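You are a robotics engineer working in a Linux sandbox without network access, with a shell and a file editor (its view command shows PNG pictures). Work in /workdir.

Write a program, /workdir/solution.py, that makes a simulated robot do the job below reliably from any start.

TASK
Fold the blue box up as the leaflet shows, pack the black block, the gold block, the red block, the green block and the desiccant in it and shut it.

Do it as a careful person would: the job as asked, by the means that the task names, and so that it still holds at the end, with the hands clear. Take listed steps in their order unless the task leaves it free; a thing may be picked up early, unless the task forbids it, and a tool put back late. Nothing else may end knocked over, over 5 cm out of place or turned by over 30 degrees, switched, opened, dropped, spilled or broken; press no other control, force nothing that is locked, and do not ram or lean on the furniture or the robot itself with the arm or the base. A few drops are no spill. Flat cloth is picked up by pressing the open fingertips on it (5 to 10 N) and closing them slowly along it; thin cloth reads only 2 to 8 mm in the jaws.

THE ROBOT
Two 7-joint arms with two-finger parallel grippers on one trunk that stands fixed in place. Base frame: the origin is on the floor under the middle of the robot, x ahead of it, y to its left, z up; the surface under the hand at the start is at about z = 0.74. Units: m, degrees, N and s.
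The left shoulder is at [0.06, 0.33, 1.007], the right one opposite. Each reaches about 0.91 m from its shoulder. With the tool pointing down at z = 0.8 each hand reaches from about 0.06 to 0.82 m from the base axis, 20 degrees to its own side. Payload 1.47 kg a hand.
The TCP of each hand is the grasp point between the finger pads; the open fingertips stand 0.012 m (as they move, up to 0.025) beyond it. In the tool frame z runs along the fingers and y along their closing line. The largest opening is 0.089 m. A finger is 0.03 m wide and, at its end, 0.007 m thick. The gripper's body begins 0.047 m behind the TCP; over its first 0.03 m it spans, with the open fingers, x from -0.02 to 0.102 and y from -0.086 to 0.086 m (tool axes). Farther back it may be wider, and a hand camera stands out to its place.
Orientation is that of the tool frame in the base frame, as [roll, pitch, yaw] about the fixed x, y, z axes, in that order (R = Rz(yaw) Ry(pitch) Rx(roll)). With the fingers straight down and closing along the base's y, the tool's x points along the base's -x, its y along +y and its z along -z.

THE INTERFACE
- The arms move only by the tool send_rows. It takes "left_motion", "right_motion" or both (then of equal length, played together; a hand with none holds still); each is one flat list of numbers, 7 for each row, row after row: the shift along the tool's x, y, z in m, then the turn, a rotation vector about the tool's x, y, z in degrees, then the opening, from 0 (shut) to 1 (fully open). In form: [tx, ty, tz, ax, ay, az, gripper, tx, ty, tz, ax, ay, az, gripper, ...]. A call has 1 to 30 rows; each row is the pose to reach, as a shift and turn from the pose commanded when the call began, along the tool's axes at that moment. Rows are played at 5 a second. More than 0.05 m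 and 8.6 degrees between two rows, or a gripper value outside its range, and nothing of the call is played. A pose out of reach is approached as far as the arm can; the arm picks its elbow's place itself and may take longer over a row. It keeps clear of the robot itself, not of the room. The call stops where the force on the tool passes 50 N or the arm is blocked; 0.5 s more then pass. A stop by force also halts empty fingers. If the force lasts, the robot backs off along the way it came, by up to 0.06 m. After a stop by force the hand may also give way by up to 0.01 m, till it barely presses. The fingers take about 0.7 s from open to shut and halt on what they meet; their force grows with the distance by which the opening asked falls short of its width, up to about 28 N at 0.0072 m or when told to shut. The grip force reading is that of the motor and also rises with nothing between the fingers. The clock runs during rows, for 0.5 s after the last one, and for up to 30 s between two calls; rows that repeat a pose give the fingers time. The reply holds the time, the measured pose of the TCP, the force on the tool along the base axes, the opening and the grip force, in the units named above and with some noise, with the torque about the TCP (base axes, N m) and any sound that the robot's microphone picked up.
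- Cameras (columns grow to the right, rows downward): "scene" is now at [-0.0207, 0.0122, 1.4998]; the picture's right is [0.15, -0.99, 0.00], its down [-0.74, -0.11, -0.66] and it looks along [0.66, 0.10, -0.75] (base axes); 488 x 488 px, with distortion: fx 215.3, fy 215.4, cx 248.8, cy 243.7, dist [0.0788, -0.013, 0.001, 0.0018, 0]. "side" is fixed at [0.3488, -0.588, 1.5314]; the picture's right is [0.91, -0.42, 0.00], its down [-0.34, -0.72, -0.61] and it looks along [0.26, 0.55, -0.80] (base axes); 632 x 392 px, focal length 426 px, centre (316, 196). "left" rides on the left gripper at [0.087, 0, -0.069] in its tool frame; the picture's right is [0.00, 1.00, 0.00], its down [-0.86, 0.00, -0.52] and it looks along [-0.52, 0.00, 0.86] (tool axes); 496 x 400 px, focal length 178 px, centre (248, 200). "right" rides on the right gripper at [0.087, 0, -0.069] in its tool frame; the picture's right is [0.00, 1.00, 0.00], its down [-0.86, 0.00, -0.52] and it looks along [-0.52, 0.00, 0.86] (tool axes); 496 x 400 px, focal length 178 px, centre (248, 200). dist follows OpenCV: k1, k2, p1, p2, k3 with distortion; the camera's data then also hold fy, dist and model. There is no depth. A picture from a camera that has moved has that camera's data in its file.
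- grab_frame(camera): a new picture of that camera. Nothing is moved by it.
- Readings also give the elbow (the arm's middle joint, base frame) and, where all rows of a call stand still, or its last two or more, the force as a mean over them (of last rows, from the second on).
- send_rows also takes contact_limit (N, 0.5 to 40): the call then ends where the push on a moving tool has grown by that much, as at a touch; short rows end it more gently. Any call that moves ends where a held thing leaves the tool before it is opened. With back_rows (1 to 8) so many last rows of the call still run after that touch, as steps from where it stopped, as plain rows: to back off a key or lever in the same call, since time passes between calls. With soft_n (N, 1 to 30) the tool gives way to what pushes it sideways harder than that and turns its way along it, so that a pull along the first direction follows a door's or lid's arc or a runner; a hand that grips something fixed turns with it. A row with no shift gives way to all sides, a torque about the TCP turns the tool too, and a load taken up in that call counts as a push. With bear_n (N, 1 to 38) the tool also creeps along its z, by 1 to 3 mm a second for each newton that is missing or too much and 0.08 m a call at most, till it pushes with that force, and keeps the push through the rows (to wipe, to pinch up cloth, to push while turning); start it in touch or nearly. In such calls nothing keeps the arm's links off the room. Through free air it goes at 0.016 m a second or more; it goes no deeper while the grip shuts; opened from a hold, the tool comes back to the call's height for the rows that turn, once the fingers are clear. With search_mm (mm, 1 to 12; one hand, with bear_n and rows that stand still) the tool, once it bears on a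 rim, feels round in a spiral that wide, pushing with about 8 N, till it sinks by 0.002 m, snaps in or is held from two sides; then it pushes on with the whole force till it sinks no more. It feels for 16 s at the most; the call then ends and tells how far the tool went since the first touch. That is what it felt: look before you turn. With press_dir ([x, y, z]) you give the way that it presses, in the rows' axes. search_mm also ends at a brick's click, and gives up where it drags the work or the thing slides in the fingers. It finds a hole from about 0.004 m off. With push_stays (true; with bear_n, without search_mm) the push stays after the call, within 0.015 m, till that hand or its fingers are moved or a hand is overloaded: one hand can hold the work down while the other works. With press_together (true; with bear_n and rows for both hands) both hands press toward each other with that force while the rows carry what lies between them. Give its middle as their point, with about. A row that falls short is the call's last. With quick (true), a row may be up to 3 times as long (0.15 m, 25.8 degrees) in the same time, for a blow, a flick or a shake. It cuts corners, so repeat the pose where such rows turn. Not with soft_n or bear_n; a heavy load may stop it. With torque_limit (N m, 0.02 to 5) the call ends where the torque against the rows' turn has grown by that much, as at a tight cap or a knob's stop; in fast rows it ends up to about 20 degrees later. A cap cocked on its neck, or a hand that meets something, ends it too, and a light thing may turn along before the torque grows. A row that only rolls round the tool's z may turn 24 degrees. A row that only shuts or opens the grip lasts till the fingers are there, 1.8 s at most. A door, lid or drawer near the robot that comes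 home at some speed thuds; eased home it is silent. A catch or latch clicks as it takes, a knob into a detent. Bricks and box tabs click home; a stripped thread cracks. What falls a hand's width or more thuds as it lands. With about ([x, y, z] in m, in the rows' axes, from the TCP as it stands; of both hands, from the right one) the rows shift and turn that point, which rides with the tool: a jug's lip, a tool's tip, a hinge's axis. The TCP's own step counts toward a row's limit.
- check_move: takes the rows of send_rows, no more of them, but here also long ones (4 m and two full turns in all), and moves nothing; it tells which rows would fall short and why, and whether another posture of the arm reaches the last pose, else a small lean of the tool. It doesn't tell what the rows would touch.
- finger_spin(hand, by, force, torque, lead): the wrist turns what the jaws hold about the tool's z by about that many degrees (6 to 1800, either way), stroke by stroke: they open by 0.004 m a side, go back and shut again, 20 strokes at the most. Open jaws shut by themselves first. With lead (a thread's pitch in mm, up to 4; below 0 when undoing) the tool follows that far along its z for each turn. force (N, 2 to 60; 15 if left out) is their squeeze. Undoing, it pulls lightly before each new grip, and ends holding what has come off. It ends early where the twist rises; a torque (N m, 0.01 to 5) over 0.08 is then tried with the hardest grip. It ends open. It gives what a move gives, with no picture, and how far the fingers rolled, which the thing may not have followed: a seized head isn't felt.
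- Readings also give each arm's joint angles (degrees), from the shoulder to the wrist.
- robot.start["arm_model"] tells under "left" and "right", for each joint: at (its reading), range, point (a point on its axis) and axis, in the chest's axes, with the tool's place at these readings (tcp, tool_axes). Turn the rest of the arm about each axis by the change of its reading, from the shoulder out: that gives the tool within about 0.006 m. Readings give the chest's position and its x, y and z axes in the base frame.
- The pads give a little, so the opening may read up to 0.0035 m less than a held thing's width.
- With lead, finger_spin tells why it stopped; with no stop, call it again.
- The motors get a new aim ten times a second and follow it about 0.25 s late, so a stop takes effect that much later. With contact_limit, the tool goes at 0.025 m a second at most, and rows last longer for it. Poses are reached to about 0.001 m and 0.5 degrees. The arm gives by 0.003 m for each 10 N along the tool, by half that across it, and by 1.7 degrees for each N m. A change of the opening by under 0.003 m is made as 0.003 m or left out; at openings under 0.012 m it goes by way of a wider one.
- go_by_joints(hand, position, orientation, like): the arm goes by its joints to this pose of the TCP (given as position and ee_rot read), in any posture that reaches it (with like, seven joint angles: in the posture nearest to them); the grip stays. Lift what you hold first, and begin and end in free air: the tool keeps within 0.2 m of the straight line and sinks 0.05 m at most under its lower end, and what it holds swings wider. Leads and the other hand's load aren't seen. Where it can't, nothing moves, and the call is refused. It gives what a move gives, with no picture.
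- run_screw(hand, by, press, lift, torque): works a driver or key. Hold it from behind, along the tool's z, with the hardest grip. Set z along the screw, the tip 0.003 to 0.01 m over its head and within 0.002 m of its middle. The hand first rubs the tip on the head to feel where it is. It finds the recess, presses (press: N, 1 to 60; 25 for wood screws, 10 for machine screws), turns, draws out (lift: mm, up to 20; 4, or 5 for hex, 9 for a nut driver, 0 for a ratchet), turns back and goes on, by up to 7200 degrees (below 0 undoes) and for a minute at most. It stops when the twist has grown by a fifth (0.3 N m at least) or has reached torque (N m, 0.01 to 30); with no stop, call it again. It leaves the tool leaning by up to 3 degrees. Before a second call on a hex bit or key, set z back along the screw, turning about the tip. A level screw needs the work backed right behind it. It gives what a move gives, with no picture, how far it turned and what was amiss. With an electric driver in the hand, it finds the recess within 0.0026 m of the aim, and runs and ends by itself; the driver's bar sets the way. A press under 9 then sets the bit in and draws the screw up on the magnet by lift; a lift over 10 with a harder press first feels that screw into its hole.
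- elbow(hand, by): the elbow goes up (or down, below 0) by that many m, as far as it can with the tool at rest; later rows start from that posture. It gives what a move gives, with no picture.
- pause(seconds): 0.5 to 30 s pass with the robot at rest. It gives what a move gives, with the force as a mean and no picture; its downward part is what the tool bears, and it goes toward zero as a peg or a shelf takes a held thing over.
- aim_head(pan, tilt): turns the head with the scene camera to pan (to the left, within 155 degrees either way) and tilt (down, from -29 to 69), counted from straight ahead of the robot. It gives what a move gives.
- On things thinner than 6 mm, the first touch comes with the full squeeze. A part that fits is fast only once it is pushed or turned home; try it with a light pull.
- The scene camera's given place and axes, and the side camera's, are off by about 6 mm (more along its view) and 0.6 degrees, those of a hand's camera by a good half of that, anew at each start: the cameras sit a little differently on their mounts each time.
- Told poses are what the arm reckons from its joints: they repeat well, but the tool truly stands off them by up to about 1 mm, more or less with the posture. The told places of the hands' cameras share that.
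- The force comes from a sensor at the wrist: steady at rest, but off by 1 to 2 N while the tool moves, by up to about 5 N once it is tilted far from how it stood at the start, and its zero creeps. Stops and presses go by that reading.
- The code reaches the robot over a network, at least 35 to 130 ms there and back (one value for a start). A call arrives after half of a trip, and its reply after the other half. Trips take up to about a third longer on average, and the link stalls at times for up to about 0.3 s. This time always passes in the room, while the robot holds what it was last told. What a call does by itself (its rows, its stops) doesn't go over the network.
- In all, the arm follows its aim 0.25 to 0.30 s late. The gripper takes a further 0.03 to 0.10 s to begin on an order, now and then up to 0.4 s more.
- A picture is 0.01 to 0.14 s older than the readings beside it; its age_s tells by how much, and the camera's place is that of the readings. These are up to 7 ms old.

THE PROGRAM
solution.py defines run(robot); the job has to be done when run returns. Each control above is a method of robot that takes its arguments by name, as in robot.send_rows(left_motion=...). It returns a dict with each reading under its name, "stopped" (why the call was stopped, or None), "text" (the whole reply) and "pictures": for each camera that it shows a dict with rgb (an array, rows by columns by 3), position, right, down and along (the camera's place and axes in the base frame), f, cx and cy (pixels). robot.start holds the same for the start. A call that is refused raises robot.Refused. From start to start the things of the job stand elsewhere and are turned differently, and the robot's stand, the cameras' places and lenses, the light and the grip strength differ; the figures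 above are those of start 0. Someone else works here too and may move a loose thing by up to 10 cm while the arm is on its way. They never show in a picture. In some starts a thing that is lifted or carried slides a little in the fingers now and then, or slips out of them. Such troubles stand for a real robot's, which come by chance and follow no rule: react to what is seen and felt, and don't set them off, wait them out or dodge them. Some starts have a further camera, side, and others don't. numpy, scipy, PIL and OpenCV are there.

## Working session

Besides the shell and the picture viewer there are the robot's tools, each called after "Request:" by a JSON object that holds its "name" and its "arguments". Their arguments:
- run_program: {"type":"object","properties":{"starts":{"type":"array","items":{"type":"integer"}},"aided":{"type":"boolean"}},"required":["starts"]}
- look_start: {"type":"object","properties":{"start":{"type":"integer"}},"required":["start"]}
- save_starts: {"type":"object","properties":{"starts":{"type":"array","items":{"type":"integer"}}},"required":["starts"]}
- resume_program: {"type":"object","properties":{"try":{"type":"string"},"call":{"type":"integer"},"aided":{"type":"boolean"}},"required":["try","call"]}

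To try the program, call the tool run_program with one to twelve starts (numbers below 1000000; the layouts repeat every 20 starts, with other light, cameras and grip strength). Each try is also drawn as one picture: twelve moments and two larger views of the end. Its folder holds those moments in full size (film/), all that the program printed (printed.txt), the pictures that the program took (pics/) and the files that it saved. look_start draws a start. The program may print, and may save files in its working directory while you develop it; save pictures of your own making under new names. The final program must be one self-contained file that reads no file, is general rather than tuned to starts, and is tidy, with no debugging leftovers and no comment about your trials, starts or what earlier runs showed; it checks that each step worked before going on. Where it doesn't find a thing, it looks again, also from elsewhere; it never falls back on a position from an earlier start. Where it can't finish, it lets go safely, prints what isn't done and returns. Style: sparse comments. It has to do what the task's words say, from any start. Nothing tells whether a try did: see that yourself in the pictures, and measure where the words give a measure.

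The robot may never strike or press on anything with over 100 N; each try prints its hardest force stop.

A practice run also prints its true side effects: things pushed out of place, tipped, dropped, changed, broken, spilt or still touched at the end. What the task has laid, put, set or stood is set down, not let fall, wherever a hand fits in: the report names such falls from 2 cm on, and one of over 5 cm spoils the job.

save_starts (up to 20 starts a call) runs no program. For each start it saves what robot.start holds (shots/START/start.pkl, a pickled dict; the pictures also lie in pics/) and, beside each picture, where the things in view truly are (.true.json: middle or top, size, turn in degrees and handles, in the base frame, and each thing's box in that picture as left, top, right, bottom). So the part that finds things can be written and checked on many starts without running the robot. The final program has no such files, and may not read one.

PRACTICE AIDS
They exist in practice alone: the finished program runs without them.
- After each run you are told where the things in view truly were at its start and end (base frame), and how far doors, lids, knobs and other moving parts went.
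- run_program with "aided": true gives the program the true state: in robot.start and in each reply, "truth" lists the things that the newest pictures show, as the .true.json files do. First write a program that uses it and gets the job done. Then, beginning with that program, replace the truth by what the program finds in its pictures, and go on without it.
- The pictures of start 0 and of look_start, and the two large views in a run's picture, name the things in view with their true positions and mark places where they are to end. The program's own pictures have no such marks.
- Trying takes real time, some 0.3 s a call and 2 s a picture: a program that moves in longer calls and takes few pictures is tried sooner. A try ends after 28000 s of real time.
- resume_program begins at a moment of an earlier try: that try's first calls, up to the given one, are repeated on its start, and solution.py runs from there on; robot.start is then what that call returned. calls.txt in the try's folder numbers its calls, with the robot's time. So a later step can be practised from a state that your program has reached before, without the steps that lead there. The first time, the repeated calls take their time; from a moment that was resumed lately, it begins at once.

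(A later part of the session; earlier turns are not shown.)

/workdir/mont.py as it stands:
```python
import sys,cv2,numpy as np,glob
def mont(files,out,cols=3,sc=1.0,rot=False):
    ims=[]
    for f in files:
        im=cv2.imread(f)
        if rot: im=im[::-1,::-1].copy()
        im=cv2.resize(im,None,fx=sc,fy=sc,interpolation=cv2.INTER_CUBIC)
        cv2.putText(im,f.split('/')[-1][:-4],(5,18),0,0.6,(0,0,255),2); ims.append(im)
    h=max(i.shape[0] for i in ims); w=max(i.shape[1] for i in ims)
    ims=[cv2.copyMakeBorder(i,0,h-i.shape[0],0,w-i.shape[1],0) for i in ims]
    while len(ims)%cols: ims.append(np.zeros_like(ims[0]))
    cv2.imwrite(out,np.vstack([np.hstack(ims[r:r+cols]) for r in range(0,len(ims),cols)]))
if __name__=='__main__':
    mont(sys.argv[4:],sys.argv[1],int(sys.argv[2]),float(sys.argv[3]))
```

```bash
cd /workdir && ls && cat mk.sh last.sh && cat core.py dev.py
```

```text
__pycache__
core.py
dev.py
kin.py
last.sh
lay.py
lib0.py
lid.py
mk.sh
mont.py
pack.py
pics
rect.py
runs
shots
solution.py
st.py
start0
steps.py
t_plan.py
v
#!/bin/bash
cd /workdir; cat core.py dev.py steps.py lid.py pack.py st.py > solution.py; python3 -m py_compile solution.py && echo built
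#!/bin/bash
d=$(ls -d runs/* | tail -1); echo $d; cat $d/log.txt | sed "$2"; f=$(ls $d/pics/*.png | grep -v /000 | tail -12); [ -n "$f" ] && python3 mont.py v/a.png 4 ${1:-0.7} $f
import re
import numpy as np
import cv2
from scipy.spatial.transform import Rotation as Rot

HANDS = ('left', 'right')
OTHER = {'left': 'right', 'right': 'left'}
X, Y, Z = np.eye(3)
STROKE = 88.8


class Failed(Exception):
    pass


def vec(*a):
    return np.array(a, float)


def cos(a):
    return np.cos(np.radians(a))


def sin(a):
    return np.sin(np.radians(a))


def wrap(a, period=360.):
    return (a + period / 2) % period - period / 2


def turn(axis, deg):
    return Rot.from_rotvec(np.radians(deg) * np.asarray(axis, float)).as_matrix()


def tool(cam, lean=0., toward=0.):
    """Fingers down, camera at azimuth cam, wrist leaning toward an azimuth."""
    return turn(vec(-sin(toward), cos(toward), 0), lean) @ turn(Z, cam) @ np.diag([1., -1, -1])


def tip_length(g):
    """How far the fingertips stand beyond the TCP at an opening."""
    return np.sqrt(52.5 ** 2 - (44.4 * g - 9.7) ** 2) - 27.4


def pad(point, R, g, side):
    """Way point that puts the end of the pad on the given side at a point."""
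    y = R[:, 1] * np.sign(R[:, 1] @ side)
    return np.asarray(point, float) - y * g * STROKE / 2, R, g


class Arms:
    """Moves the fingertips through way points (tip, axes, opening), in mm in a movable frame."""

    def __init__(self, robot):
        self.robot, self.last = robot, robot.start
        self.origin, self.axes = np.zeros(3), np.eye(3)
        self.aim = {h: self.measured(h) for h in HANDS}
        self.grip = {h: min(1., self.width(h) / STROKE) for h in HANDS}
        self.zero = {h: np.zeros(3) for h in HANDS}

    def take(self, reply):
        self.last = reply

    def measured(self, h):
        return (1000 * np.array(self.last[h + '_position']),
                Rot.from_euler('xyz', self.last[h + '_ee_rot'], degrees=True).as_matrix())

    def width(self, h):
        return 1000 * self.last[h + '_width']

    def force(self, h):
        return self.axes.T @ (np.array(self.last[h + '_ft_force']) - self.zero[h])

    def tare(self, h):
        """In free air: take the pose as read for the pose commanded, and zero the force."""
        self.aim[h] = self.measured(h)
        self.zero[h] = np.array(self.last[h + '_ft_force'])

    def local(self, p, R, g):
        return self.axes.T @ (p + R[:, 2] * tip_length(g) - self.origin), self.axes.T @ R, g

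    def way(self, h, measured=False):
        return self.local(*self.measured(h) if measured else self.aim[h], self.grip[h])

    def tip(self, h):
        return self.way(h, True)[0]

    def poses(self, ways, step, twist):
        paths = {}
        for h, points in ways.items():
            path = [self.way(h)]
            for w in [points] if isinstance(points, tuple) else points:
                w = tuple(w) + (None,) * (3 - len(w))
                w = [old if new is None else new for new, old in zip(w, path[-1])]
                path.append((np.asarray(w[0], float), w[1], w[2]))
            paths[h] = path
        count = max(map(len, paths.values()))
        out = {h: [] for h in paths}
        for i in range(1, count):
            legs = {h: (p[min(i - 1, len(p) - 1)], p[min(i, len(p) - 1)]) for h, p in paths.items()}
            spin = {h: Rot.from_matrix(a[1].T @ b[1]).as_rotvec() for h, (a, b) in legs.items()}
            n = max(max(np.linalg.norm(b[0] - a[0]) / step, np.degrees(np.linalg.norm(spin[h])) / twist,
                        abs(b[2] - a[2]) / 0.25) for h, (a, b) in legs.items())
            if n < 1e-3 and 1 < count - 1 and (i < count - 1 or out[next(iter(out))]):
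                continue
            n = max(1, int(np.ceil(n - 1e-6)))
            for h, (a, b) in legs.items():
                for t in np.arange(1, n + 1) / n:
                    R = a[1] @ Rot.from_rotvec(spin[h] * t).as_matrix()
                    g = a[2] + (b[2] - a[2]) * t
                    p = a[0] + (b[0] - a[0]) * t - R[:, 2] * tip_length(g)
                    out[h].append((self.origin + self.axes @ p, self.axes @ R, g))
        return out

    def rows(self, h, poses):
        p0, R0 = self.aim[h]
        return [float(x) for p, R, g in poses for x in
                (*R0.T @ (p - p0) / 1000, *Rot.from_matrix(R0.T @ R).as_rotvec(degrees=True), np.clip(g, 0, 1))]

    def go(self, step=35., twist=8., rest=0, carrying=False, **args):
        """True if the whole way was played."""
        poses = self.poses({h: args.pop(h) for h in HANDS if h in args}, step, twist)
        poses = {h: p + p[-1:] * rest for h, p in poses.items()}
        done, count = 0, max(map(len, poses.values()))
        while done < count:
            part = {h: p[done:done + 24] for h, p in poses.items()}
            self.take(self.robot.send_rows(**{h + '_motion': self.rows(h, p) for h, p in part.items()}, **args))
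            stop = self.last['stopped']
            row = re.search(r'row (\d+)', stop or '')
            played = min(int(row.group(1)) if row else 24, 24, count - done)
            for h, p in part.items():
                self.aim[h] = self.measured(h) if stop else p[-1][:2]
                self.grip[h] = p[played - 1][2]
            if stop and (carrying or 'held thing' not in stop):
                return False
            done += played
            if stop and done == count:
                return self.go(step, twist, 0, True, **{h: self.local(*p[-1]) for h, p in poses.items()}, **args)
        return True

    def swing(self, h, R):
        """Orientations on the way to R that turn the camera round by the front, as the wrist allows."""
        ends = []
        for Q in (self.way(h)[1], R):
            tilt = Rot.align_vectors([-Q[:, 2]], [Z])[0]
            x = (self.axes @ tilt.inv().as_matrix() @ Q)[:, 0]
            middle = -25 if h == 'left' else 25
            cam = middle + wrap(np.degrees(np.arctan2(x[1], x[0])) - middle)
            ends.append(np.append(tilt.as_rotvec(), cam))
        return [Rot.from_rotvec(e[:3]).as_matrix() @ self.axes.T @ tool(e[3]) for e in np.linspace(*ends, 5)[1:]]

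    def travel(self, height=130., **goals):
        """Takes hands up, over and to a point above their goals, keeping them apart while they turn."""
        now = {h: self.way(h) for h in HANDS}
        goals = {h: goals.get(h, now[h]) for h in HANDS}
        middle = sum(g[0][1] for g in goals.values()) / 2
        ways = {}
        for h, side in zip(HANDS, (1, -1)):
            (a, _, grip), (b, R, g) = now[h], goals[h]
            a, b = (vec(*p[:2], max(p[2], height)) for p in (a, b))
            c, d = (vec(p[0], middle + side * max(side * (p[1] - middle), 140), p[2]) for p in (a, b))
            ways[h] = [(a,), (c,)] + [(c + (d - c) * (i + 1) / 4, Q, g) for i, Q in enumerate(self.swing(h, R))] + [(b,)]
        done = self.go(**ways, step=45, twist=8.4, rest=1)
        for h in HANDS:
            self.tare(h)
        return done

    def lower(self, h, way, **args):
        """Goes to a way point, slowly over the last stretch."""
        p = self.way(h)[0]
        gap = np.linalg.norm(way[0] - p)
        near = [(way[0] + (p - way[0]) * d / gap,) + tuple(way[1:]) for d in (36, 16, 6) if d < gap]
        return self.go(**{h: near + [way]}, rest=1, **args)

    def shift(self, h, by, g=None, **args):
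        return self.go(**{h: (self.way(h)[0] + by, None, g)}, **args)

    def wait(self, seconds=0.5):
        self.take(self.robot.pause(seconds=seconds))

    def press(self, h, point, R, force=25., bias=(0, 0, 0)):
        """Bears down on the card at a point with shut fingers, with no sideways drag but bias."""
        low = 15 * abs(R[2, 0]) + 5 * abs(R[2, 1])
        point = np.asarray(point, float) + Z * low
        self.lower(h, (point + Z * 8, R, 0.))
        self.tare(h)
        self.go(**{h: (point - Z * 2, R, 0.)}, step=5, rest=1)
        for goal in (0.6 * force,) + (force,) * 5:
            f = self.force(h) + np.asarray(bias) * goal / force
            more = goal - f[2]
            drag = f * (1 + max(more, 0) / max(f[2], 8.))
            if goal == force and abs(more) < 2.5 and np.hypot(*f[:2]) < 2.5:
                break
            self.shift(h, vec(*np.clip(0.7 * drag[:2], -8, 8), -np.clip(more / 2.2, -5, 5)), rest=1)

import pickle
_log = open('log.txt', 'w'); _rec = open('rec.pkl', 'wb')
def print(*a): _log.write(' '.join(str(x) for x in a)+'\n'); _log.flush()
def fm(a): return '['+' '.join('%.0f' % x if abs(x) >= 20 else '%.1f' % x for x in a)+']'

class Dev(Arms):
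    def __init__(s, robot):
        s.T = {}; super().__init__(robot); s.note(robot.start)
    def note(s, o):
        for t in o.get('truth') or []: s.T[t['name'].replace('blue box ', '')] = dict(t, t=s.last['time'])
    def take(s, o):
        s.last = o; s.note(o)
        pickle.dump({k: v for k, v in o.items() if k not in ('pictures',)} | {'frame': (s.origin, s.axes)}, _rec); _rec.flush()
        odd = [l[:260] for l in o['text'].split('\n') if not l.startswith(('time', 'left_', 'right_', 'chest', 'head', 'left joints', 'right joints', 'stops so far')) and 'as much as was asked' not in l]
        if odd: print('   !!', o['time'], odd)
    def truth(s):
        b = s.T['blue box']; s.origin = np.array([b['centre'][0], b['centre'][1], 0.74])*1000
        s.axes = turn(Z, b['yaw']-180)
    def ang(s, n): return s.T[n]['now']
    def show(s, tag, hands=HANDS):
        t = '%5.1f %-8s' % (s.last['time'], tag)
        for h in hands:
            t += ' %s%s F%s' % (h[0], fm(s.tip(h)), fm(s.force(h))) + (' w%.0f' % s.width(h) if s.width(h) > .5 else '')
        ab = lambda n: n.replace('right ', 'N').replace('left ', 'F').replace('front ear', 'fe').replace('back ear', 'be').replace('side', 's').replace('front wall', 'FW').replace('wall top', 'WT').replace('inner wall', 'IW').replace('back wall', 'BW').replace('lid wing', 'w').replace('lid flap', 'flap')
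        A = {ab(n): v['now'] for n, v in s.T.items() if 'now' in v and v['t'] == s.last['time']}
        b = s.T.get('blue box')
        print(t, ' '.join('%s=%.0f' % a for a in sorted(A.items()) if abs(a[1]) > 1.5), '|', fm(s.axes.T@(np.array(b['centre'])*1000-s.origin)), '%.0f' % wrap(b['yaw']-180-np.degrees(np.arctan2(s.axes[1, 0], s.axes[0, 0]))), 't%s' % b['tilt'] if b.get('tilt') else '', '' if b['t'] == s.last['time'] else '(old)')
    def snap(s, *cams):
        for c in cams: s.note(s.robot.grab_frame(camera=c))
```

```bash
cd /workdir && cat steps.py lid.py
```

```text
def release(A, h, up=90):
    A.go(**{h: (A.tip(h) + Z * 2,)}, step=4)
    A.shift(h, Z * up)


class Flap:
    """A panel that lies flat beyond a crease, worked by the pad of one hand's outer finger."""

    def __init__(self, A, h, hinge, out, length, R):
        self.A, self.h, self.hinge, self.out, self.length, self.R = A, h, np.array(hinge, float), out, length, R

    g = 0.5

    def at(self, r, z, g=0.5, lean=0., side=1):
        R = turn(np.cross(Z, self.out), lean) @ self.R
        return pad(self.hinge + self.out * r + Z * z, R, g, self.out * side)

    def go(self, way, **args):
        return self.A.go(**{self.h: way}, **args)

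    def where(self, measured=True):
        tip, R, g = self.A.way(self.h, measured)
        p = 2 * tip - pad(tip, R, g, self.out)[0] - self.hinge
        return vec(p @ self.out, p[2])

    def force(self):
        f = self.A.force(self.h)
        return vec(f @ self.out, f[2])

    def feel_floor(self):
        r = self.length + 7
        self.go(self.at(r, 70)); self.A.lower(self.h, self.at(r, 6))
        self.A.tare(self.h)
        for self.floor in (0.5, -1, -2.5, -4):
            self.go(self.at(r, self.floor), step=3, rest=1)
            if self.force()[1] > 1.5:
                break
        self.floor += self.force()[1] / 3
        print('  floor', '%.1f' % self.floor, fm(self.where()), fm(self.force()))

    def lift(self, rest, push, to, follow=0.3):
        """Pushes against the panel's edge and carries it up by friction; gives the angle reached."""
        L = self.length
        r, z = L * cos(rest), self.floor + (1.5 if rest else -0.5)
        self.depth = max(0., L * sin(rest) - 2)
        self.go([self.at(L + 7, self.where()[1]), self.at(L + 7, z + 1), self.at(r + 2, z)], step=8)
        self.go(self.at(r - 0.85 * push, z), step=3)
        print('  edge', fm(self.where()), fm(self.force()))
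        if not rest:
            self.hinge += self.out * np.clip(self.where()[0] - L, -4, 4)
        best, out, up = 0., [], vec(0, self.depth - self.floor)
        for _ in range(12):
            p, aim = self.where() + up, self.where(False) + up
            angle = np.degrees(np.arctan2(p[1], p[0]))
            along = vec(cos(angle), sin(angle))
            axial = self.force() @ along
            out.append('%.0f:%.0f,%.1f' % (angle, axial, self.force() @ vec(sin(angle), -cos(angle))))
            out[-1] += str([self.A.T[k]['now'] for k in getattr(self, 'names', ())] or '')
            if np.linalg.norm(self.force()) < 1:
                break
            best = angle
            if angle > to - 2:
                break
            goal = push * (np.interp(angle, (25, 50), (1, 0.55)) if rest else 1)
            aim = aim - along * np.clip(0.7 * (goal - axial), -3, 3)
            rise = min(10., to + 1 - angle) * vec(1, 2, 3) / 3
            self.go([self.at(*turn(Z, a)[:2, :2] @ aim - up, 0.5, -follow * max(0, angle + a - 15)) for a in rise], step=8)
        print('  lift', *out)
        return best

    def erect(self, push, first=26, to=52):
        self.feel_floor()
        most = self.lift(0, push, first)
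        for _ in range(3):
            self.A.wait(1)
            most = max(most, self.lift(max(3., 0.5 * (most - 9)), push, to))
            if most > to - 2:
                break
        L = self.length
        self.go([self.at(L * cos(a) + 1.5 * sin(a) - np.interp(a, (55, 85), (5, 2)), L * sin(a) - self.depth - 3, np.interp(a, (55, 75), (.5, .35)),
                         np.interp(a, (55, 85), (-10, -4))) for a in range(58, 89, 6)], step=6)

    def overfold(self, over, force=0, look=lambda t: None):
        r = self.length - 9
        def poke(a):
            return self.at(r * cos(a) + 1.5 * sin(a), 1.5 + r * sin(a) - 1.5 * cos(a), 0.35, np.interp(a, (95, 150), (-4, 5)))
        look('85')
        self.go([poke(a) for a in np.linspace(95, over, 8)], step=8, rest=1); look('over')
        for _ in range(6):
            more = force - np.linalg.norm(self.force())
            if more < 0.7:
                break
            self.A.shift(self.h, -(self.out * 0.4 + Z) * min(5, more), rest=1); look('more')
        self.A.wait(4)
        self.go([poke(a) for a in np.linspace(over, 75, 6)], step=12, rest=1); look('back')


def sides(A):
    A.go(left=((120, 150, 150), tool(180), 1), right=((-100, -150, 150), tool(180), 0))
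    crease(A, 'left side', 'left', tool(-90, 8, 0), (-40, 0), tool(90, 25, 190), (81.5, 0), X, 48, 148, 14)
    crease(A, 'right side', 'right', tool(90, 8, 180), (30, 20), tool(0, 30, 80), (-81.5, -5), -X, 48, 148, 14)


def sweep(hinge, flat, inward, R, angle, radius, z):
    """Where shut fingers touch the outer face of a panel that is turned by an angle from flat toward inward."""
    d = flat * cos(angle) + inward * sin(angle)
    m = flat * sin(angle) - inward * cos(angle)
    reach = 15 * abs(m @ R[:, 0]) + 6.7 * abs(m @ R[:, 1]) + max(0., 20 * m @ R[:, 2])
    return np.linalg.solve([d, m, Z], [radius + d @ hinge, 1.5 + reach + m @ hinge, z]), R, 0.


def ears(A, end, over, side=86):
    worker, holder = ('left', 'right') if end > 0 else ('right', 'left')
    A.travel(**{worker: ((-110, end * 150, 0), tool(0), 0), holder: ((-10, -end * 30, 0), tool(0, 25, -90 * end), 0)})
    A.press(holder, (-10, -end * 30, 3), tool(0, 25, -90 * end), 15); A.show('press'); A.truth()
    for s in (-1, 1):
        hinge = vec(s * 81.5, 84.5 if end > 0 else -83.5, 1.5)
        inward = vec(-s * sin(side), 0, cos(side))
        at = lambda a: sweep(hinge, Y * end, inward, tool(0, np.interp(a, (45, 100), (0, 10)), 90 + 90 * s), a, 38, 12)
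        p, R, _ = at(-26)
        A.go(**{worker: (p + Z * 60, R, 0)}); A.lower(worker, at(-26))
        A.go(**{worker: [at(a) for a in np.linspace(-12, over, 14)]}, step=14, rest=15); A.show('over', [worker])
        A.go(**{worker: [at(a) for a in np.linspace(over, over / 2, 6)]}, step=14)
        A.shift(worker, Z * 60); A.show('free', [worker])
    release(A, holder); A.truth()


def front(A):
    sh = logger(A, 'left', 'front wall', 'wall top', 'inner wall', 'right side', 'left side', 'right front ear', 'left front ear')
    A.travel(left=((0, 175, 0), tool(0, 8, 90), .5), right=((-10, -30, 0), tool(0, 25, -90), 0))
    A.press('right', (-10, -30, 3), tool(0, 25, -90), 28, bias=Y * 3); A.truth()
    F = Flap(A, 'left', (0, 136, 0), Y, 54.5, tool(0, 8, 90))
    F.erect(9, 44); sh('erect')
    F.R = tool(0)
    F.go([F.at(1.5, 36, .3), F.at(1.5, 30, .3), F.at(1.5, 30, 0)], step=8, rest=2); sh('grip')
    F.hinge -= Y * 49.5
    F.go([F.at(49.5 * cos(a) + 1.5, 25 + 49.5 * sin(a), 0) for a in range(15, 91, 5)], step=6, rest=10); sh('up')
    F.go([F.at(49.5 * cos(a) + 1.5, 25 + 49.5 * sin(a), 0) for a in (80, 70, 60)], step=8)
    A.shift('left', vec(0, 0, 0), .7); A.shift('left', vec(0, 10, 50)); sh('free')


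def logger(A, h, *names):
    def sh(t):
        print('%5.1f' % A.last['time'], t, fm(A.tip(h)), fm(A.force(h)), 'w%.1f' % A.width(h), *['%.0f' % A.T[k]['now'] if k in A.T and A.T[k]['t'] == A.last['time'] else '-' for k in names])
    return sh


def roll(A):
    sh = logger(A, 'left', 'front wall', 'wall top', 'inner wall', 'right side', 'left side', 'right front ear', 'left front ear')
    A.truth()
    F = Flap(A, 'left', (0, 0, 0), Y, 0, tool(0))
    A.go(left=[F.at(162, 120, 0, 25), F.at(162, 65, 0, 25)], rest=1); A.tare('left'); sh('behind')
    def pose(a):
        wall = np.interp(a, (120, 165, 185), (72, 82, 89))
        top = vec(86.5 + 49.5 * cos(wall), 1.5 + 49.5 * sin(wall))
        bend = wall + np.interp(a, (120, 165, 225), (45, 70, 85))
        r, z = top + 7 * vec(cos(bend), sin(bend)) + 37 * vec(cos(a), sin(a)) + 1.5 * vec(sin(a), -cos(a))
        lean = np.interp(a, (180, 225), (25, 0))
        face = 88.5 + 45 * cos(wall) + np.interp(a, (135, 165), (8, 0))
        return F.at(r, z, np.interp(a, (120, 150), (0, 1)) * (face - r) / cos(lean) / STROKE, lean, -1)
    F.go([F.at(136, 72, 0, 25), F.at(112, 85, 0, 25), pose(105), pose(120)], step=8); sh('a120')
    for a in range(135, 226, 15):
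        F.go([pose(a - 10), pose(a - 5), pose(a)], step=6); sh('a%d' % a)
        if A.force('left')[2] > 25: return
    F.go([F.at(50, 7, 38.5 / STROKE, 0, -1)], step=5, rest=1); sh('down')
    F.go([F.at(88 if w else 83.3, 7, w / STROKE, 0, 1) for w in (28, 20, 14, 0)], step=3, rest=3); sh('pinch')
    A.go(left=(vec(0, 83, 8), None, .4), rest=2); sh('open')


def seat(A):
    sh = logger(A, 'left', 'front wall', 'wall top', 'inner wall', 'right side', 'left side')
    A.go(left=[(vec(0, 83, 70), tool(0), .4), (vec(0, 80, 60), tool(0), 0)], rest=1); A.tare('left')
    for z in range(50, 34, -4):
        A.go(left=(vec(0, 80, z),), rest=1); sh('z%d' % z)
        if A.force('left')[2] > 22: break
    A.shift('left', Z * 40); sh('free')


def crease(A, name, hand, R, spot, Rh, hinge, out, length, over, force=0):
    holder = OTHER[hand]
    hinge = vec(*hinge, 0)
    A.travel(**{holder: (vec(*spot, 0), Rh, 0), hand: (hinge + out * (length - 16), R, .5)})
    A.press(holder, (*spot, 3), Rh, 30, bias=out * 3); A.show('press'); A.truth()
    F = Flap(A, hand, hinge, out, length, R); F.names = [name]
    F.erect(14); F.overfold(over, force, lambda t: t in ('over', 'back') and A.show(t, [hand])); A.shift(hand, Z * 70)
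    release(A, holder); A.show('done'); A.truth()


def lid_edges(A):
    crease(A, 'right lid wing', 'right', tool(90, 8, 180), (30, -205), tool(0, 30, 80), (-77.5, -230), -X, 41, 155)
    crease(A, 'left lid wing', 'right', tool(-90, 8, 0), (-40, -195), tool(-90, 28, 135), (77.5, -230), X, 41, 155)
    crease(A, 'lid flap', 'right', tool(0, 8, -90), (0, -178), tool(0, 30, 90), (0, -298.5), -Y, 41.5, 175)


def lid_point(wall, lid, along, out=0.):
    """A point of the lid, so far from its hinge and so far out of its middle plane."""
    a = wall + lid
    return vec(0, -86.5 - 49 * cos(wall) - along * cos(a) - out * sin(a), 1.5 + 49 * sin(wall) + along * sin(a) - out * cos(a))


def back(A):
    sh = logger(A, 'right', 'back wall', 'lid', 'lid flap', 'right lid wing', 'left lid wing', 'right back ear', 'left back ear')
    A.travel(left=((-10, 0, 0), tool(0, 25, 90), 0), right=((0, -296, 0), tool(0, 7, 90), .4))
    A.press('left', (-10, 0, 3), tool(0, 25, 90), 20); A.truth()
    hold = lambda a, g=0.: (lid_point(a, 0, 161, -18), tool(0, 7 + a, 90), g)
    A.lower('right', hold(0, .4)); A.go(right=hold(0), rest=3); sh('grip')
    for a in (15, 30, 45):
        A.go(right=[hold(a - 10), hold(a - 5), hold(a)]); sh('a%d' % a)
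    A.wait(3)
    A.go(right=[hold(a) for a in (37, 29, 21)]); sh('back')
    A.go(right=hold(21, .4), rest=2); sh('open')
    A.shift('right', Z * 50); sh('free')
    R = tool(90, 40, -90)
    def ramp(a):
        return lid_point(a, 0, 163, 1.5) + R[:, 2] * 18 - R[:, 0] * 15, R, 0.
    p = ramp(8)[0]; p[2] = 14
    A.go(right=[(p + vec(0, -30, 130), tool(45, 17, -90), 0), (p + vec(0, -30, 130), R, 0)])
    A.lower('right', (p + vec(0, -30, 0), R, 0)); A.lower('right', (p, R, 0)); A.tare('right')
    for a in range(20, 101, 10):
        A.go(right=[ramp(a - 5), ramp(a)], step=15); sh('r%d' % a)
    A.wait(3)
    A.go(right=[ramp(a) for a in range(95, 44, -10)]); sh('rest')


def shut(A):
    sh = logger(A, 'right', 'back wall', 'lid', 'lid flap', 'right lid wing', 'left lid wing', 'right back ear', 'left back ear', 'right side', 'left side')
    def push(a):
        wall = min(a, 91)
        R = tool(90, np.interp(a, (100, 150), (40, 0)), -90)
        return lid_point(wall, a - wall, 140, 1.5) - R[:, 0] * 15, R, 0.
    A.go(right=[push(45)]); sh('start')
    for a in list(range(60, 151, 15)) + list(range(155, 186, 5)):
        A.go(right=[push(a - 7.5), push(a)] if a < 151 else push(a), step=15); sh('a%d' % a)
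        if a in (150, 165): A.snap('left', 'side')
        if np.linalg.norm(A.force('right')) > 15: break
    A.wait(4); sh('held'); A.snap('left', 'side')
    A.shift('right', Z * 60); sh('free'); A.wait(3); sh('later')

def lid_axes(a):
    """Along the lid from its hinge, and out of its inner face."""
    return vec(0, -cos(a), sin(a)), vec(0, sin(a), cos(a))


def raise_back(A):
    sh = logger(A, 'right', 'back wall', 'lid', 'lid flap', 'right lid wing', 'left lid wing')
    F = Flap(A, 'right', (0, -86.5, 0), -Y, 253.5, tool(0, 8, -90))
    A.travel(left=((-10, 0, 0), tool(0, 25, 90), 0), right=F.at(260, 0))
    A.press('left', (-10, 0, 3), tool(0, 25, 90), 25, bias=-Y * 2); A.truth()
    F.feel_floor()
    F.lift(0, 6, 50); A.wait(3); sh('first')
    F.go([F.at(250 * cos(a), 250 * sin(a), 0.5, -0.3 * max(0, a - 15)) for a in range(45, 9, -5)]); sh('back')
    F.go([F.at(275, 50, .5), F.at(278, 40, 1, 27), F.at(275, 10, 1, 27)], step=15)
    F.go([F.at(239 * cos(a) - 0, 239 * sin(a), 1, np.interp(a, (5, 25), (27, 32))) for a in range(3, 49, 5)], step=15); sh('second')
    carry_up(A)


def carry_up(A):
    sh = logger(A, 'right', 'back wall', 'lid', 'lid flap', 'right lid wing', 'left lid wing')
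    hold = lambda a, g=0., r=236.: (vec(0, -86.5, 1.5) + lid_axes(a)[0] * r, tool(0, 90 - a, -90), g)
    A.go(right=hold(52, 0, 235), rest=2, step=10); sh('grip')
    A.go(right=[hold(a) for a in range(56, 101, 4)], step=18); sh('up'); A.snap('left', 'side'); A.show('up')
    A.wait(4)
    A.go(right=[hold(a) for a in range(94, 51, -6)], step=25); sh('down')
    A.go(right=hold(50, .7), rest=1); A.go(right=hold(50, .7, 300)); A.snap('left', 'side'); A.show('free')


def bend_flap(A, a=48):
    sh = logger(A, 'right', 'back wall', 'lid', 'lid flap')
    def at(a, f, r=27., g=0.):
        return vec(0, -86.5, 1.5) + lid_axes(a)[0] * 212 + lid_axes(a + f)[0] * r, tool(0, 90 - a - f, -90), g
    A.go(right=[at(a, 0, 100, .9)], rest=1); A.tare('right'); A.lower('right', at(a, 0, 26, .9))
    A.go(right=at(a, 0, 26), rest=2); sh('grip')
    for k in np.linspace(0, 1, 5)[1:]:
        A.go(right=[at(a * (1 - j), 90 * j) for j in (k - 1 / 6, k - 1 / 12, k)], step=12, twist=5); sh('k%.2f' % k)
    F = Flap(A, 'right', (0, -298.5, 0), -Y, 36, tool(0, 8, -90))
    F.overfold(175, 6, sh); A.shift('right', Z * 90); A.snap('left', 'side'); A.show('free')


def bend_wing(A, s, wall=42, lid=6, most=80):
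    sh = logger(A, 'right', 'back wall', 'lid', 'lid flap', 'right lid wing', 'left lid wing')
    a = wall + lid
    d, n = lid_axes(a)
    def at(t, along=118., g=0.):
        return lid_point(wall, lid, along) + X * s * 77.5 + 31 * (X * s * cos(t) + n * sin(t)), turn(d, s * t) @ tool(0, 90 - a, -90), g
    A.go(right=[at(0, 260, .8), at(0, 170, .8)], rest=1); A.tare('right')
    A.lower('right', at(0, 118, .8)); A.go(right=at(0), rest=2); sh('grip')
    for t in (most / 2, most):
        A.go(right=[at(t - most * k / 8) for k in (3, 2, 1, 0)], twist=5); sh('t%d' % t)
    A.wait(3)
    A.go(right=[at(most * k / 8) for k in (7, 6, 5, 4)], twist=5); sh('back')
    A.go(right=at(most / 2, 118, .4), rest=2); sh('open')
    A.go(right=at(most / 2, 260, .4)); sh('free')


def shut(A):
    sh = logger(A, 'right', 'back wall', 'lid', 'lid flap', 'right lid wing', 'left lid wing')
    def look(tag): A.snap('side'); A.show(tag)
    R = tool(90, 40, -90)
    def ramp(a):
        wall = min(0.93 * a, 91)
        along = np.interp(a, (10, 50, 55, 100), (151, 140, 138, 148))
        return lid_point(wall, a - wall, along, 1.5 + (163 - along) * max(0, np.tan(np.radians(50 - a)))) - R[:, 0] * 15, R, 0.
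    turned = {1: turn(X, -15) @ tool(0, 8, 0), -1: turn(X, 10) @ tool(90, 20, 180)}
    def wing(s, a, u):
        Q = turned[s]
        edge = 15 * Q[:, 0] if s > 0 else 6.7 * Q[:, 1] * -np.sign(Q[0, 1])
        return lid_point(91, a - 91, 118, -28) + X * s * u + Y * 2 + edge, Q, 0.
    p = ramp(8)[0]; p[2] = 12
    A.travel(200, left=(vec(130, 100, 0), turned[1], 0), right=((0, -292, 0), tool(0, 14, 90), .6))
    hold = lambda a, g=0.: (lid_point(a, 0, 158.5, -22), tool(0, 11 + a, 90), g)
    A.lower('right', hold(5, .6)); A.go(right=hold(5), rest=2); sh('grip')
    A.go(right=[hold(a) for a in range(10, 51, 5)]); A.wait(2); sh('up')
    A.go(right=[hold(a) for a in (42, 34, 26)]); A.go(right=hold(26, .6), rest=1); A.shift('right', Z * 60); look('rest')
    A.travel(200, left=(vec(130, 100, 0), turned[1], 0), right=(p - Y * 30, R, 0))
    A.lower('right', (p - Y * 30, R, 0)); A.lower('right', (p, R, 0))
    A.go(right=[ramp(a) for a in range(15, 91, 5)], step=20); look('ramp'); A.go(right=[ramp(a) for a in range(94, 119, 4)], step=20); look('ramp')
    A.go(left=[wing(1, 118, 125)], rest=1); A.tare('left')
    A.go(left=[wing(1, 118, 84)], step=8, rest=1); look('far')
    A.go(right=[ramp(110), ramp(100)], step=15); look('let go')
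    A.go(right=[(vec(-130, -90, 190), tool(90, 20, -135)), wing(-1, 118, 125)], rest=1); A.tare('right')
    A.go(right=wing(-1, 118, 84), step=8, rest=1); look('near')
    A.go(left=wing(1, 118, 71), right=wing(-1, 118, 71), step=4, rest=1); look('squeeze')
    for a in (128, 138, 148, 158):
        A.go(left=wing(1, a, 71), right=wing(-1, a, 71), step=8); look('a%d' % a)
    A.go(left=wing(1, 158, 100), right=wing(-1, 158, 100), step=8); look('open')
    A.go(left=(vec(130, 180, 200),), right=[(vec(-100, 0, 200),), (vec(0, 40, 170), tool(90, 15, -90))], rest=1); A.tare('right'); look('above')
    for z in (120, 100, 80, 65, 55, 51, 47):
        A.go(right=(vec(0, 50, z),), step=8, rest=1); sh('z%d' % z)
        if A.force('right')[2] > 10: break
    A.wait(5); look('held')
    A.shift('right', Z * 90); look('free'); A.wait(10); look('later')
```

```bash
cd /workdir && cat pack.py st.py
```

```text
ITEMS = ('black block', 'gold block', 'red block', 'green block', 'desiccant')
SLOTS = dict(zip(ITEMS, ((40, 31), (40, -38), (-5, 31), (-5, -38), (-46, -3.5))))
SIZES = dict(zip(ITEMS, [(42, 36)] * 4 + [(36, 28)]))


def hand_points(width):
    """Points on the outline of a hand, in the tool's axes from its tip."""
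    s = np.arange(0, 80, 5.)
    out = width / 2 + np.interp(s, (0, 18, 22, 40, 46, 52, 61), (6.7, 6.7, 12.5, 13, 20, 30, 38))
    points = [(x, side * y, -d) for d, y in zip(s, out) for side in (-1, 1) for x in (-15, -5, 5, 15)]
    points += [(x, side * width / 2, 0) for side in (-1, 1) for x in (-15, 0, 15)]
    for d in np.arange(60, 260, 12.):
        a, b = np.interp(d, (60, 90, 160), (22, 24, 48)), np.interp(d, (60, 90, 110), (45, 58, 48))
        points += [(a * np.clip(1.2 * cos(t), -1, 1), b * sin(t), -d) for t in range(0, 360, 30)]
    points += [(x, y, -d) for x in (72, 87, 102) for y in (-16, 0, 16) for d in (70, 85, 102)]
    points += [(x, 0, -d) for x, d in ((65, 105), (55, 120), (45, 135))]
    return np.array(points, float)


def gap(points, solids):
    """Least distance from points to boxes (middle, axes, half sizes); below zero inside."""
    least = np.inf
    for middle, axes, half in solids:
        d = np.abs((points - middle) @ axes) - half
        least = min(least, (np.linalg.norm(np.maximum(d, 0), axis=1) + np.minimum(d.max(1), 0)).min())
    return least


def item_solids(name, place, yaw, floor=0.):
    width, height = SIZES[name]
    middle = vec(*place[:2], floor + height / 2)
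    if name == 'desiccant':
        return [(middle, turn(Z, a), vec(17.5, 9, height / 2)) for a in (0, 45, 90, 135)]
    return [(middle, turn(Z, yaw), vec(width, width, height) / 2)]


def box_solids(wall=45., lid=5.):
    I = np.eye(3)
    solids = [(vec(s * 81.5, 0, 25), I, vec(2, 86, 25)) for s in (-1, 1)]
    solids += [(vec(0, 83, 25), I, vec(83, 5, 26)), (vec(0, -83, 25), I, vec(83, 3, 25))]
    R = turn(X, -wall - lid)
    solids += [(lid_point(wall, lid, 95, -20) + X * s * 74, R, vec(6, 65, 21)) for s in (-1, 1)]
    return solids + [(lid_point(wall, lid, 82), R, vec(78, 82, 3)), (lid_point(wall, lid, 160, -20), R, vec(74, 5, 22))]


def stretch(A, h, way):
    """How far the arm is from being stretched out at a way point."""
    R = A.axes @ way[1]
    chest = np.array(A.last['chest axes'])
    shoulder = 1000 * (np.array(A.last['chest position']) + chest.T @ A.robot.start['arm_model'][h]['point'][0])
    q = A.origin + A.axes @ way[0] - R[:, 2] * (247 + tip_length(way[2])) - shoulder
    axial = q @ R[:, 2]
    return 640 - np.hypot(np.linalg.norm(q - axial * R[:, 2]) - 76, axial)


def plan_carry(A, name, place, yaw, solids):
    """Ways to take a thing to its slot, the safest first."""
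    width, height = SIZES[name]
    slot, plans = vec(*SLOTS[name], 3), []
    loose = hand_points(width + 8)
    for cam in np.arange(-120, 121, 20) if name == 'desiccant' else wrap(yaw + np.arange(4) * 90):
        if abs(cam) > 125:
            continue
        for lean in range(-5, 41, 5):
            at = lambda p, c, up=0.: (vec(p[0], p[1], p[2] + height / 2 - 1 + 4 * sin(lean) + up) + 10 * sin(lean) * vec(cos(c), sin(c), 0), tool(c, lean, c + 180))
            start = vec(*place[:2], 0)
            entry = slot - X * (3 if name == 'desiccant' else 7)
            via = vec(max(place[0], 170), slot[1], 0) if place[1] < -50 else (start + entry) / 2
            path = [at(start, cam, 75), at((start + via) / 2, cam * 0.7, 75), at(via, cam * 0.4, 75), at(entry, 0, 72), at(entry, 0, 30), at(entry, 0), at(slot, 0)]
            room = min(gap(np.vstack([loose @ R.T + p for p, R in path]), solids), 6)
            for margin in (26, 18, 12):
                points = hand_points(width + margin)
                clear = min(gap(np.vstack([points @ R.T + p for p, R in (at(start, cam, up) for up in (0, 20, 45, 75))]), solids), 8)
                for h in HANDS:
                    reach = min(stretch(A, h, (*w, 0.5)) for w in path + [at(start, cam)])
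                    score = min(room, clear + margin / 4 - 3, clear + 1, reach / 2) + 0.1 * (clear + room + margin / 3 + min(reach, 60) / 6 - abs(cam) / 30 - abs(lean - 20) / 5)
                    plans.append(dict(score=score, hand=h, grasp=at(start, cam), path=path, opening=(width + margin) / STROKE,
                                      note=(cam, lean, margin, room, clear, reach)))
    return sorted(plans, key=lambda p: -p['score'])
def park(h):
    return (vec(20, 260 if h == 'left' else -260, 170), tool(0), 1)

def pack(A):
    A.travel(170, left=park('left'), right=park('right')); A.snap('side', 'left', 'right')
    P = {n: (A.axes.T @ (vec(*A.T[n]['centre']) * 1000 - A.origin), A.T[n]['yaw'] - A.T['blue box']['yaw'] + 180, 0) for n in ITEMS}
    for n in ITEMS:
        p, yaw, _ = P.pop(n)
        plan = plan_carry(A, n, p, yaw, box_solids(8, 0) + [x for k, v in P.items() for x in item_solids(k, *v)])[0]
        h, (p, R), path, g = plan['hand'], plan['grasp'], plan['path'], plan['opening']
        print(n, h, fm(plan['note']))
        if abs(A.way(OTHER[h])[0][1]) < 250: A.go(**{OTHER[h]: park(OTHER[h])})
        A.go(**{h: [(vec(*p[:2], 130), R, g), (p + Z * 75,)]}, rest=1); A.tare(h)
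        A.lower(h, (p, R, g)); A.go(**{h: (None, None, 0)}, rest=2)
        A.go(**{h: path[:5]}, carrying=True, rest=2)
        A.lower(h, (path[5][0] + Z * 2, path[5][1])); A.go(**{h: (path[6][0] + Z * 2,)}, step=5); A.go(**{h: (path[6][0] - Z * 1.5,)}, rest=1)
        A.go(**{h: (None, None, (SIZES[n][0] + 9) / STROKE)}, rest=1); A.shift(h, Z * 80); A.snap(h)
        print('   at', fm(A.axes.T @ (vec(*A.T[n]['centre']) * 1000 - A.origin)), A.T[n]['yaw'] - A.T['blue box']['yaw'] + 180)
        P[n] = (SLOTS[n], 0, 3)
    A.show('packed')

def run(robot):
    A = Dev(robot); A.snap('side', 'scene'); A.truth(); A.show('start')
    shut(A)
```

```bash
cd /workdir && ./mk.sh
```

```text
built
```

Request:
{"name": "resume_program", "arguments": {"try": "049_start12", "call": 297, "aided": true}}

```text
start 12: the program ran to its end; ended at 587 s after 53 calls; force stops 0; side effects: none; picture: runs/050_start12/film.png
truly, at the start (base frame, m): blue box middle [0.525, 0.058, 0.741], turned 175.0 degrees; black block middle [0.732, 0.325, 0.758], turned 167.0 degrees; blue box inside top [0.525, 0.057, 0.743], turned 175.0 degrees; gold block middle [0.73, 0.235, 0.758], turned -101.0 degrees; red block middle [0.747, 0.068, 0.758], turned -102.0 degrees; green block middle [0.732, -0.123, 0.758], turned 12.0 degrees; desiccant middle [0.752, -0.053, 0.754], turned -65.0 degrees; blue box right lid wing middle [0.41, -0.153, 0.741], turned to 0.0 degrees (shut 90.0, open 0.0); blue box lid middle [0.506, -0.158, 0.741], turned to 0.0 degrees (shut 90.0, open 0.0); blue box right back ear middle [0.409, -0.043, 0.741], turned to 0.0 degrees (shut 90.0, open 0.0); blue box back wall middle [0.515, -0.053, 0.741], turned to -0.0 degrees (shut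 90.0, open 0.0); blue box lid flap middle [0.497, -0.259, 0.741], turned to 0.0 degrees (shut 90.0, open 0.0); blue box left lid wing middle [0.601, -0.17, 0.741], turned to 0.0 degrees (shut 90.0, open 0.0); blue box right front ear middle [0.429, 0.18, 0.741], turned to -0.0 degrees (shut 90.0, open 0.0); blue box left back ear middle [0.621, -0.061, 0.741], turned to 0.0 degrees (shut 90.0, open 0.0); blue box right side middle [0.419, 0.068, 0.741], turned to 0.0 degrees (shut 90.0, open 0.0)
truly, at the end (base frame, m): blue box middle [0.513, 0.063, 0.741], turned -177.0 degrees; black block middle [0.551, 0.096, 0.761], turned -177.0 degrees; blue box inside top [0.513, 0.061, 0.743], turned -177.0 degrees; gold block middle [0.553, 0.026, 0.761], turned -88.0 degrees; red block middle [0.504, 0.093, 0.761], turned -87.0 degrees; green block middle [0.508, 0.023, 0.761], turned 3.0 degrees; desiccant middle [0.466, 0.057, 0.757], turned -38.0 degrees; blue box wall top middle [0.508, 0.146, 0.79], turned to 93.4 degrees (shut 90.0, open 0.0); blue box inner wall middle [0.508, 0.143, 0.766], turned to 85.7 degrees (shut 90.0, open 0.0); blue box front wall middle [0.508, 0.15, 0.766], turned to 89.4 degrees (shut 90.0, open 0.0); blue box left side middle [0.594, 0.067, 0.766], turned to 89.5 degrees (shut 90.0, open 0.0); blue box right side middle [0.431, 0.059, 0.766], turned to 89.5 degrees (shut 90.0, open 0.0); blue box left back ear middle [0.571, -0.016, 0.766], turned to 92.9 degrees (shut 90.0, open 0.0); blue box right back ear middle [0.463, -0.022, 0.766], turned to 92.1 degrees (shut 90.0, open 0.0); blue box left lid wing middle [0.608, -0.074, 0.858], turned to 53.6 degrees (shut 90.0, open 0.0); blue box lid middle [0.521, -0.091, 0.849], turned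 to 27.0 degrees (shut 90.0, open 0.0)
truly, parts that move: blue box right lid wing turns from 90 (shut) to 0 (open) degrees: 0 at the start, 0 to 104 on the way, 95.4 at the end; blue box lid turns from 90 (shut) to 0 (open) degrees: 0 at the start, 0 to 59.3 on the way, 27 at the end; blue box right back ear turns from 90 (shut) to 0 (open) degrees: 0 at the start, 0 to 92.1 on the way, 92.1 at the end; blue box back wall turns from 90 (shut) to 0 (open) degrees: -0 at the start, -0 to 90.6 on the way, 40.8 at the end; blue box lid flap turns from 90 (shut) to 0 (open) degrees: 0 at the start, 0 to 116.1 on the way, 101.9 at the end; blue box left lid wing turns from 90 (shut) to 0 (open) degrees: 0 at the start, 0 to 99.6 on the way, 53.6 at the end; blue box right front ear turns from 90 (shut) to 0 (open) degrees: -0 at the start, -0 to -0 on the way, -0 at the end; blue box left back ear turns from 90 (shut) to 0 (open) degrees: 0 at the start, 0 to 92.9 on the way, 92.9 at the end
```

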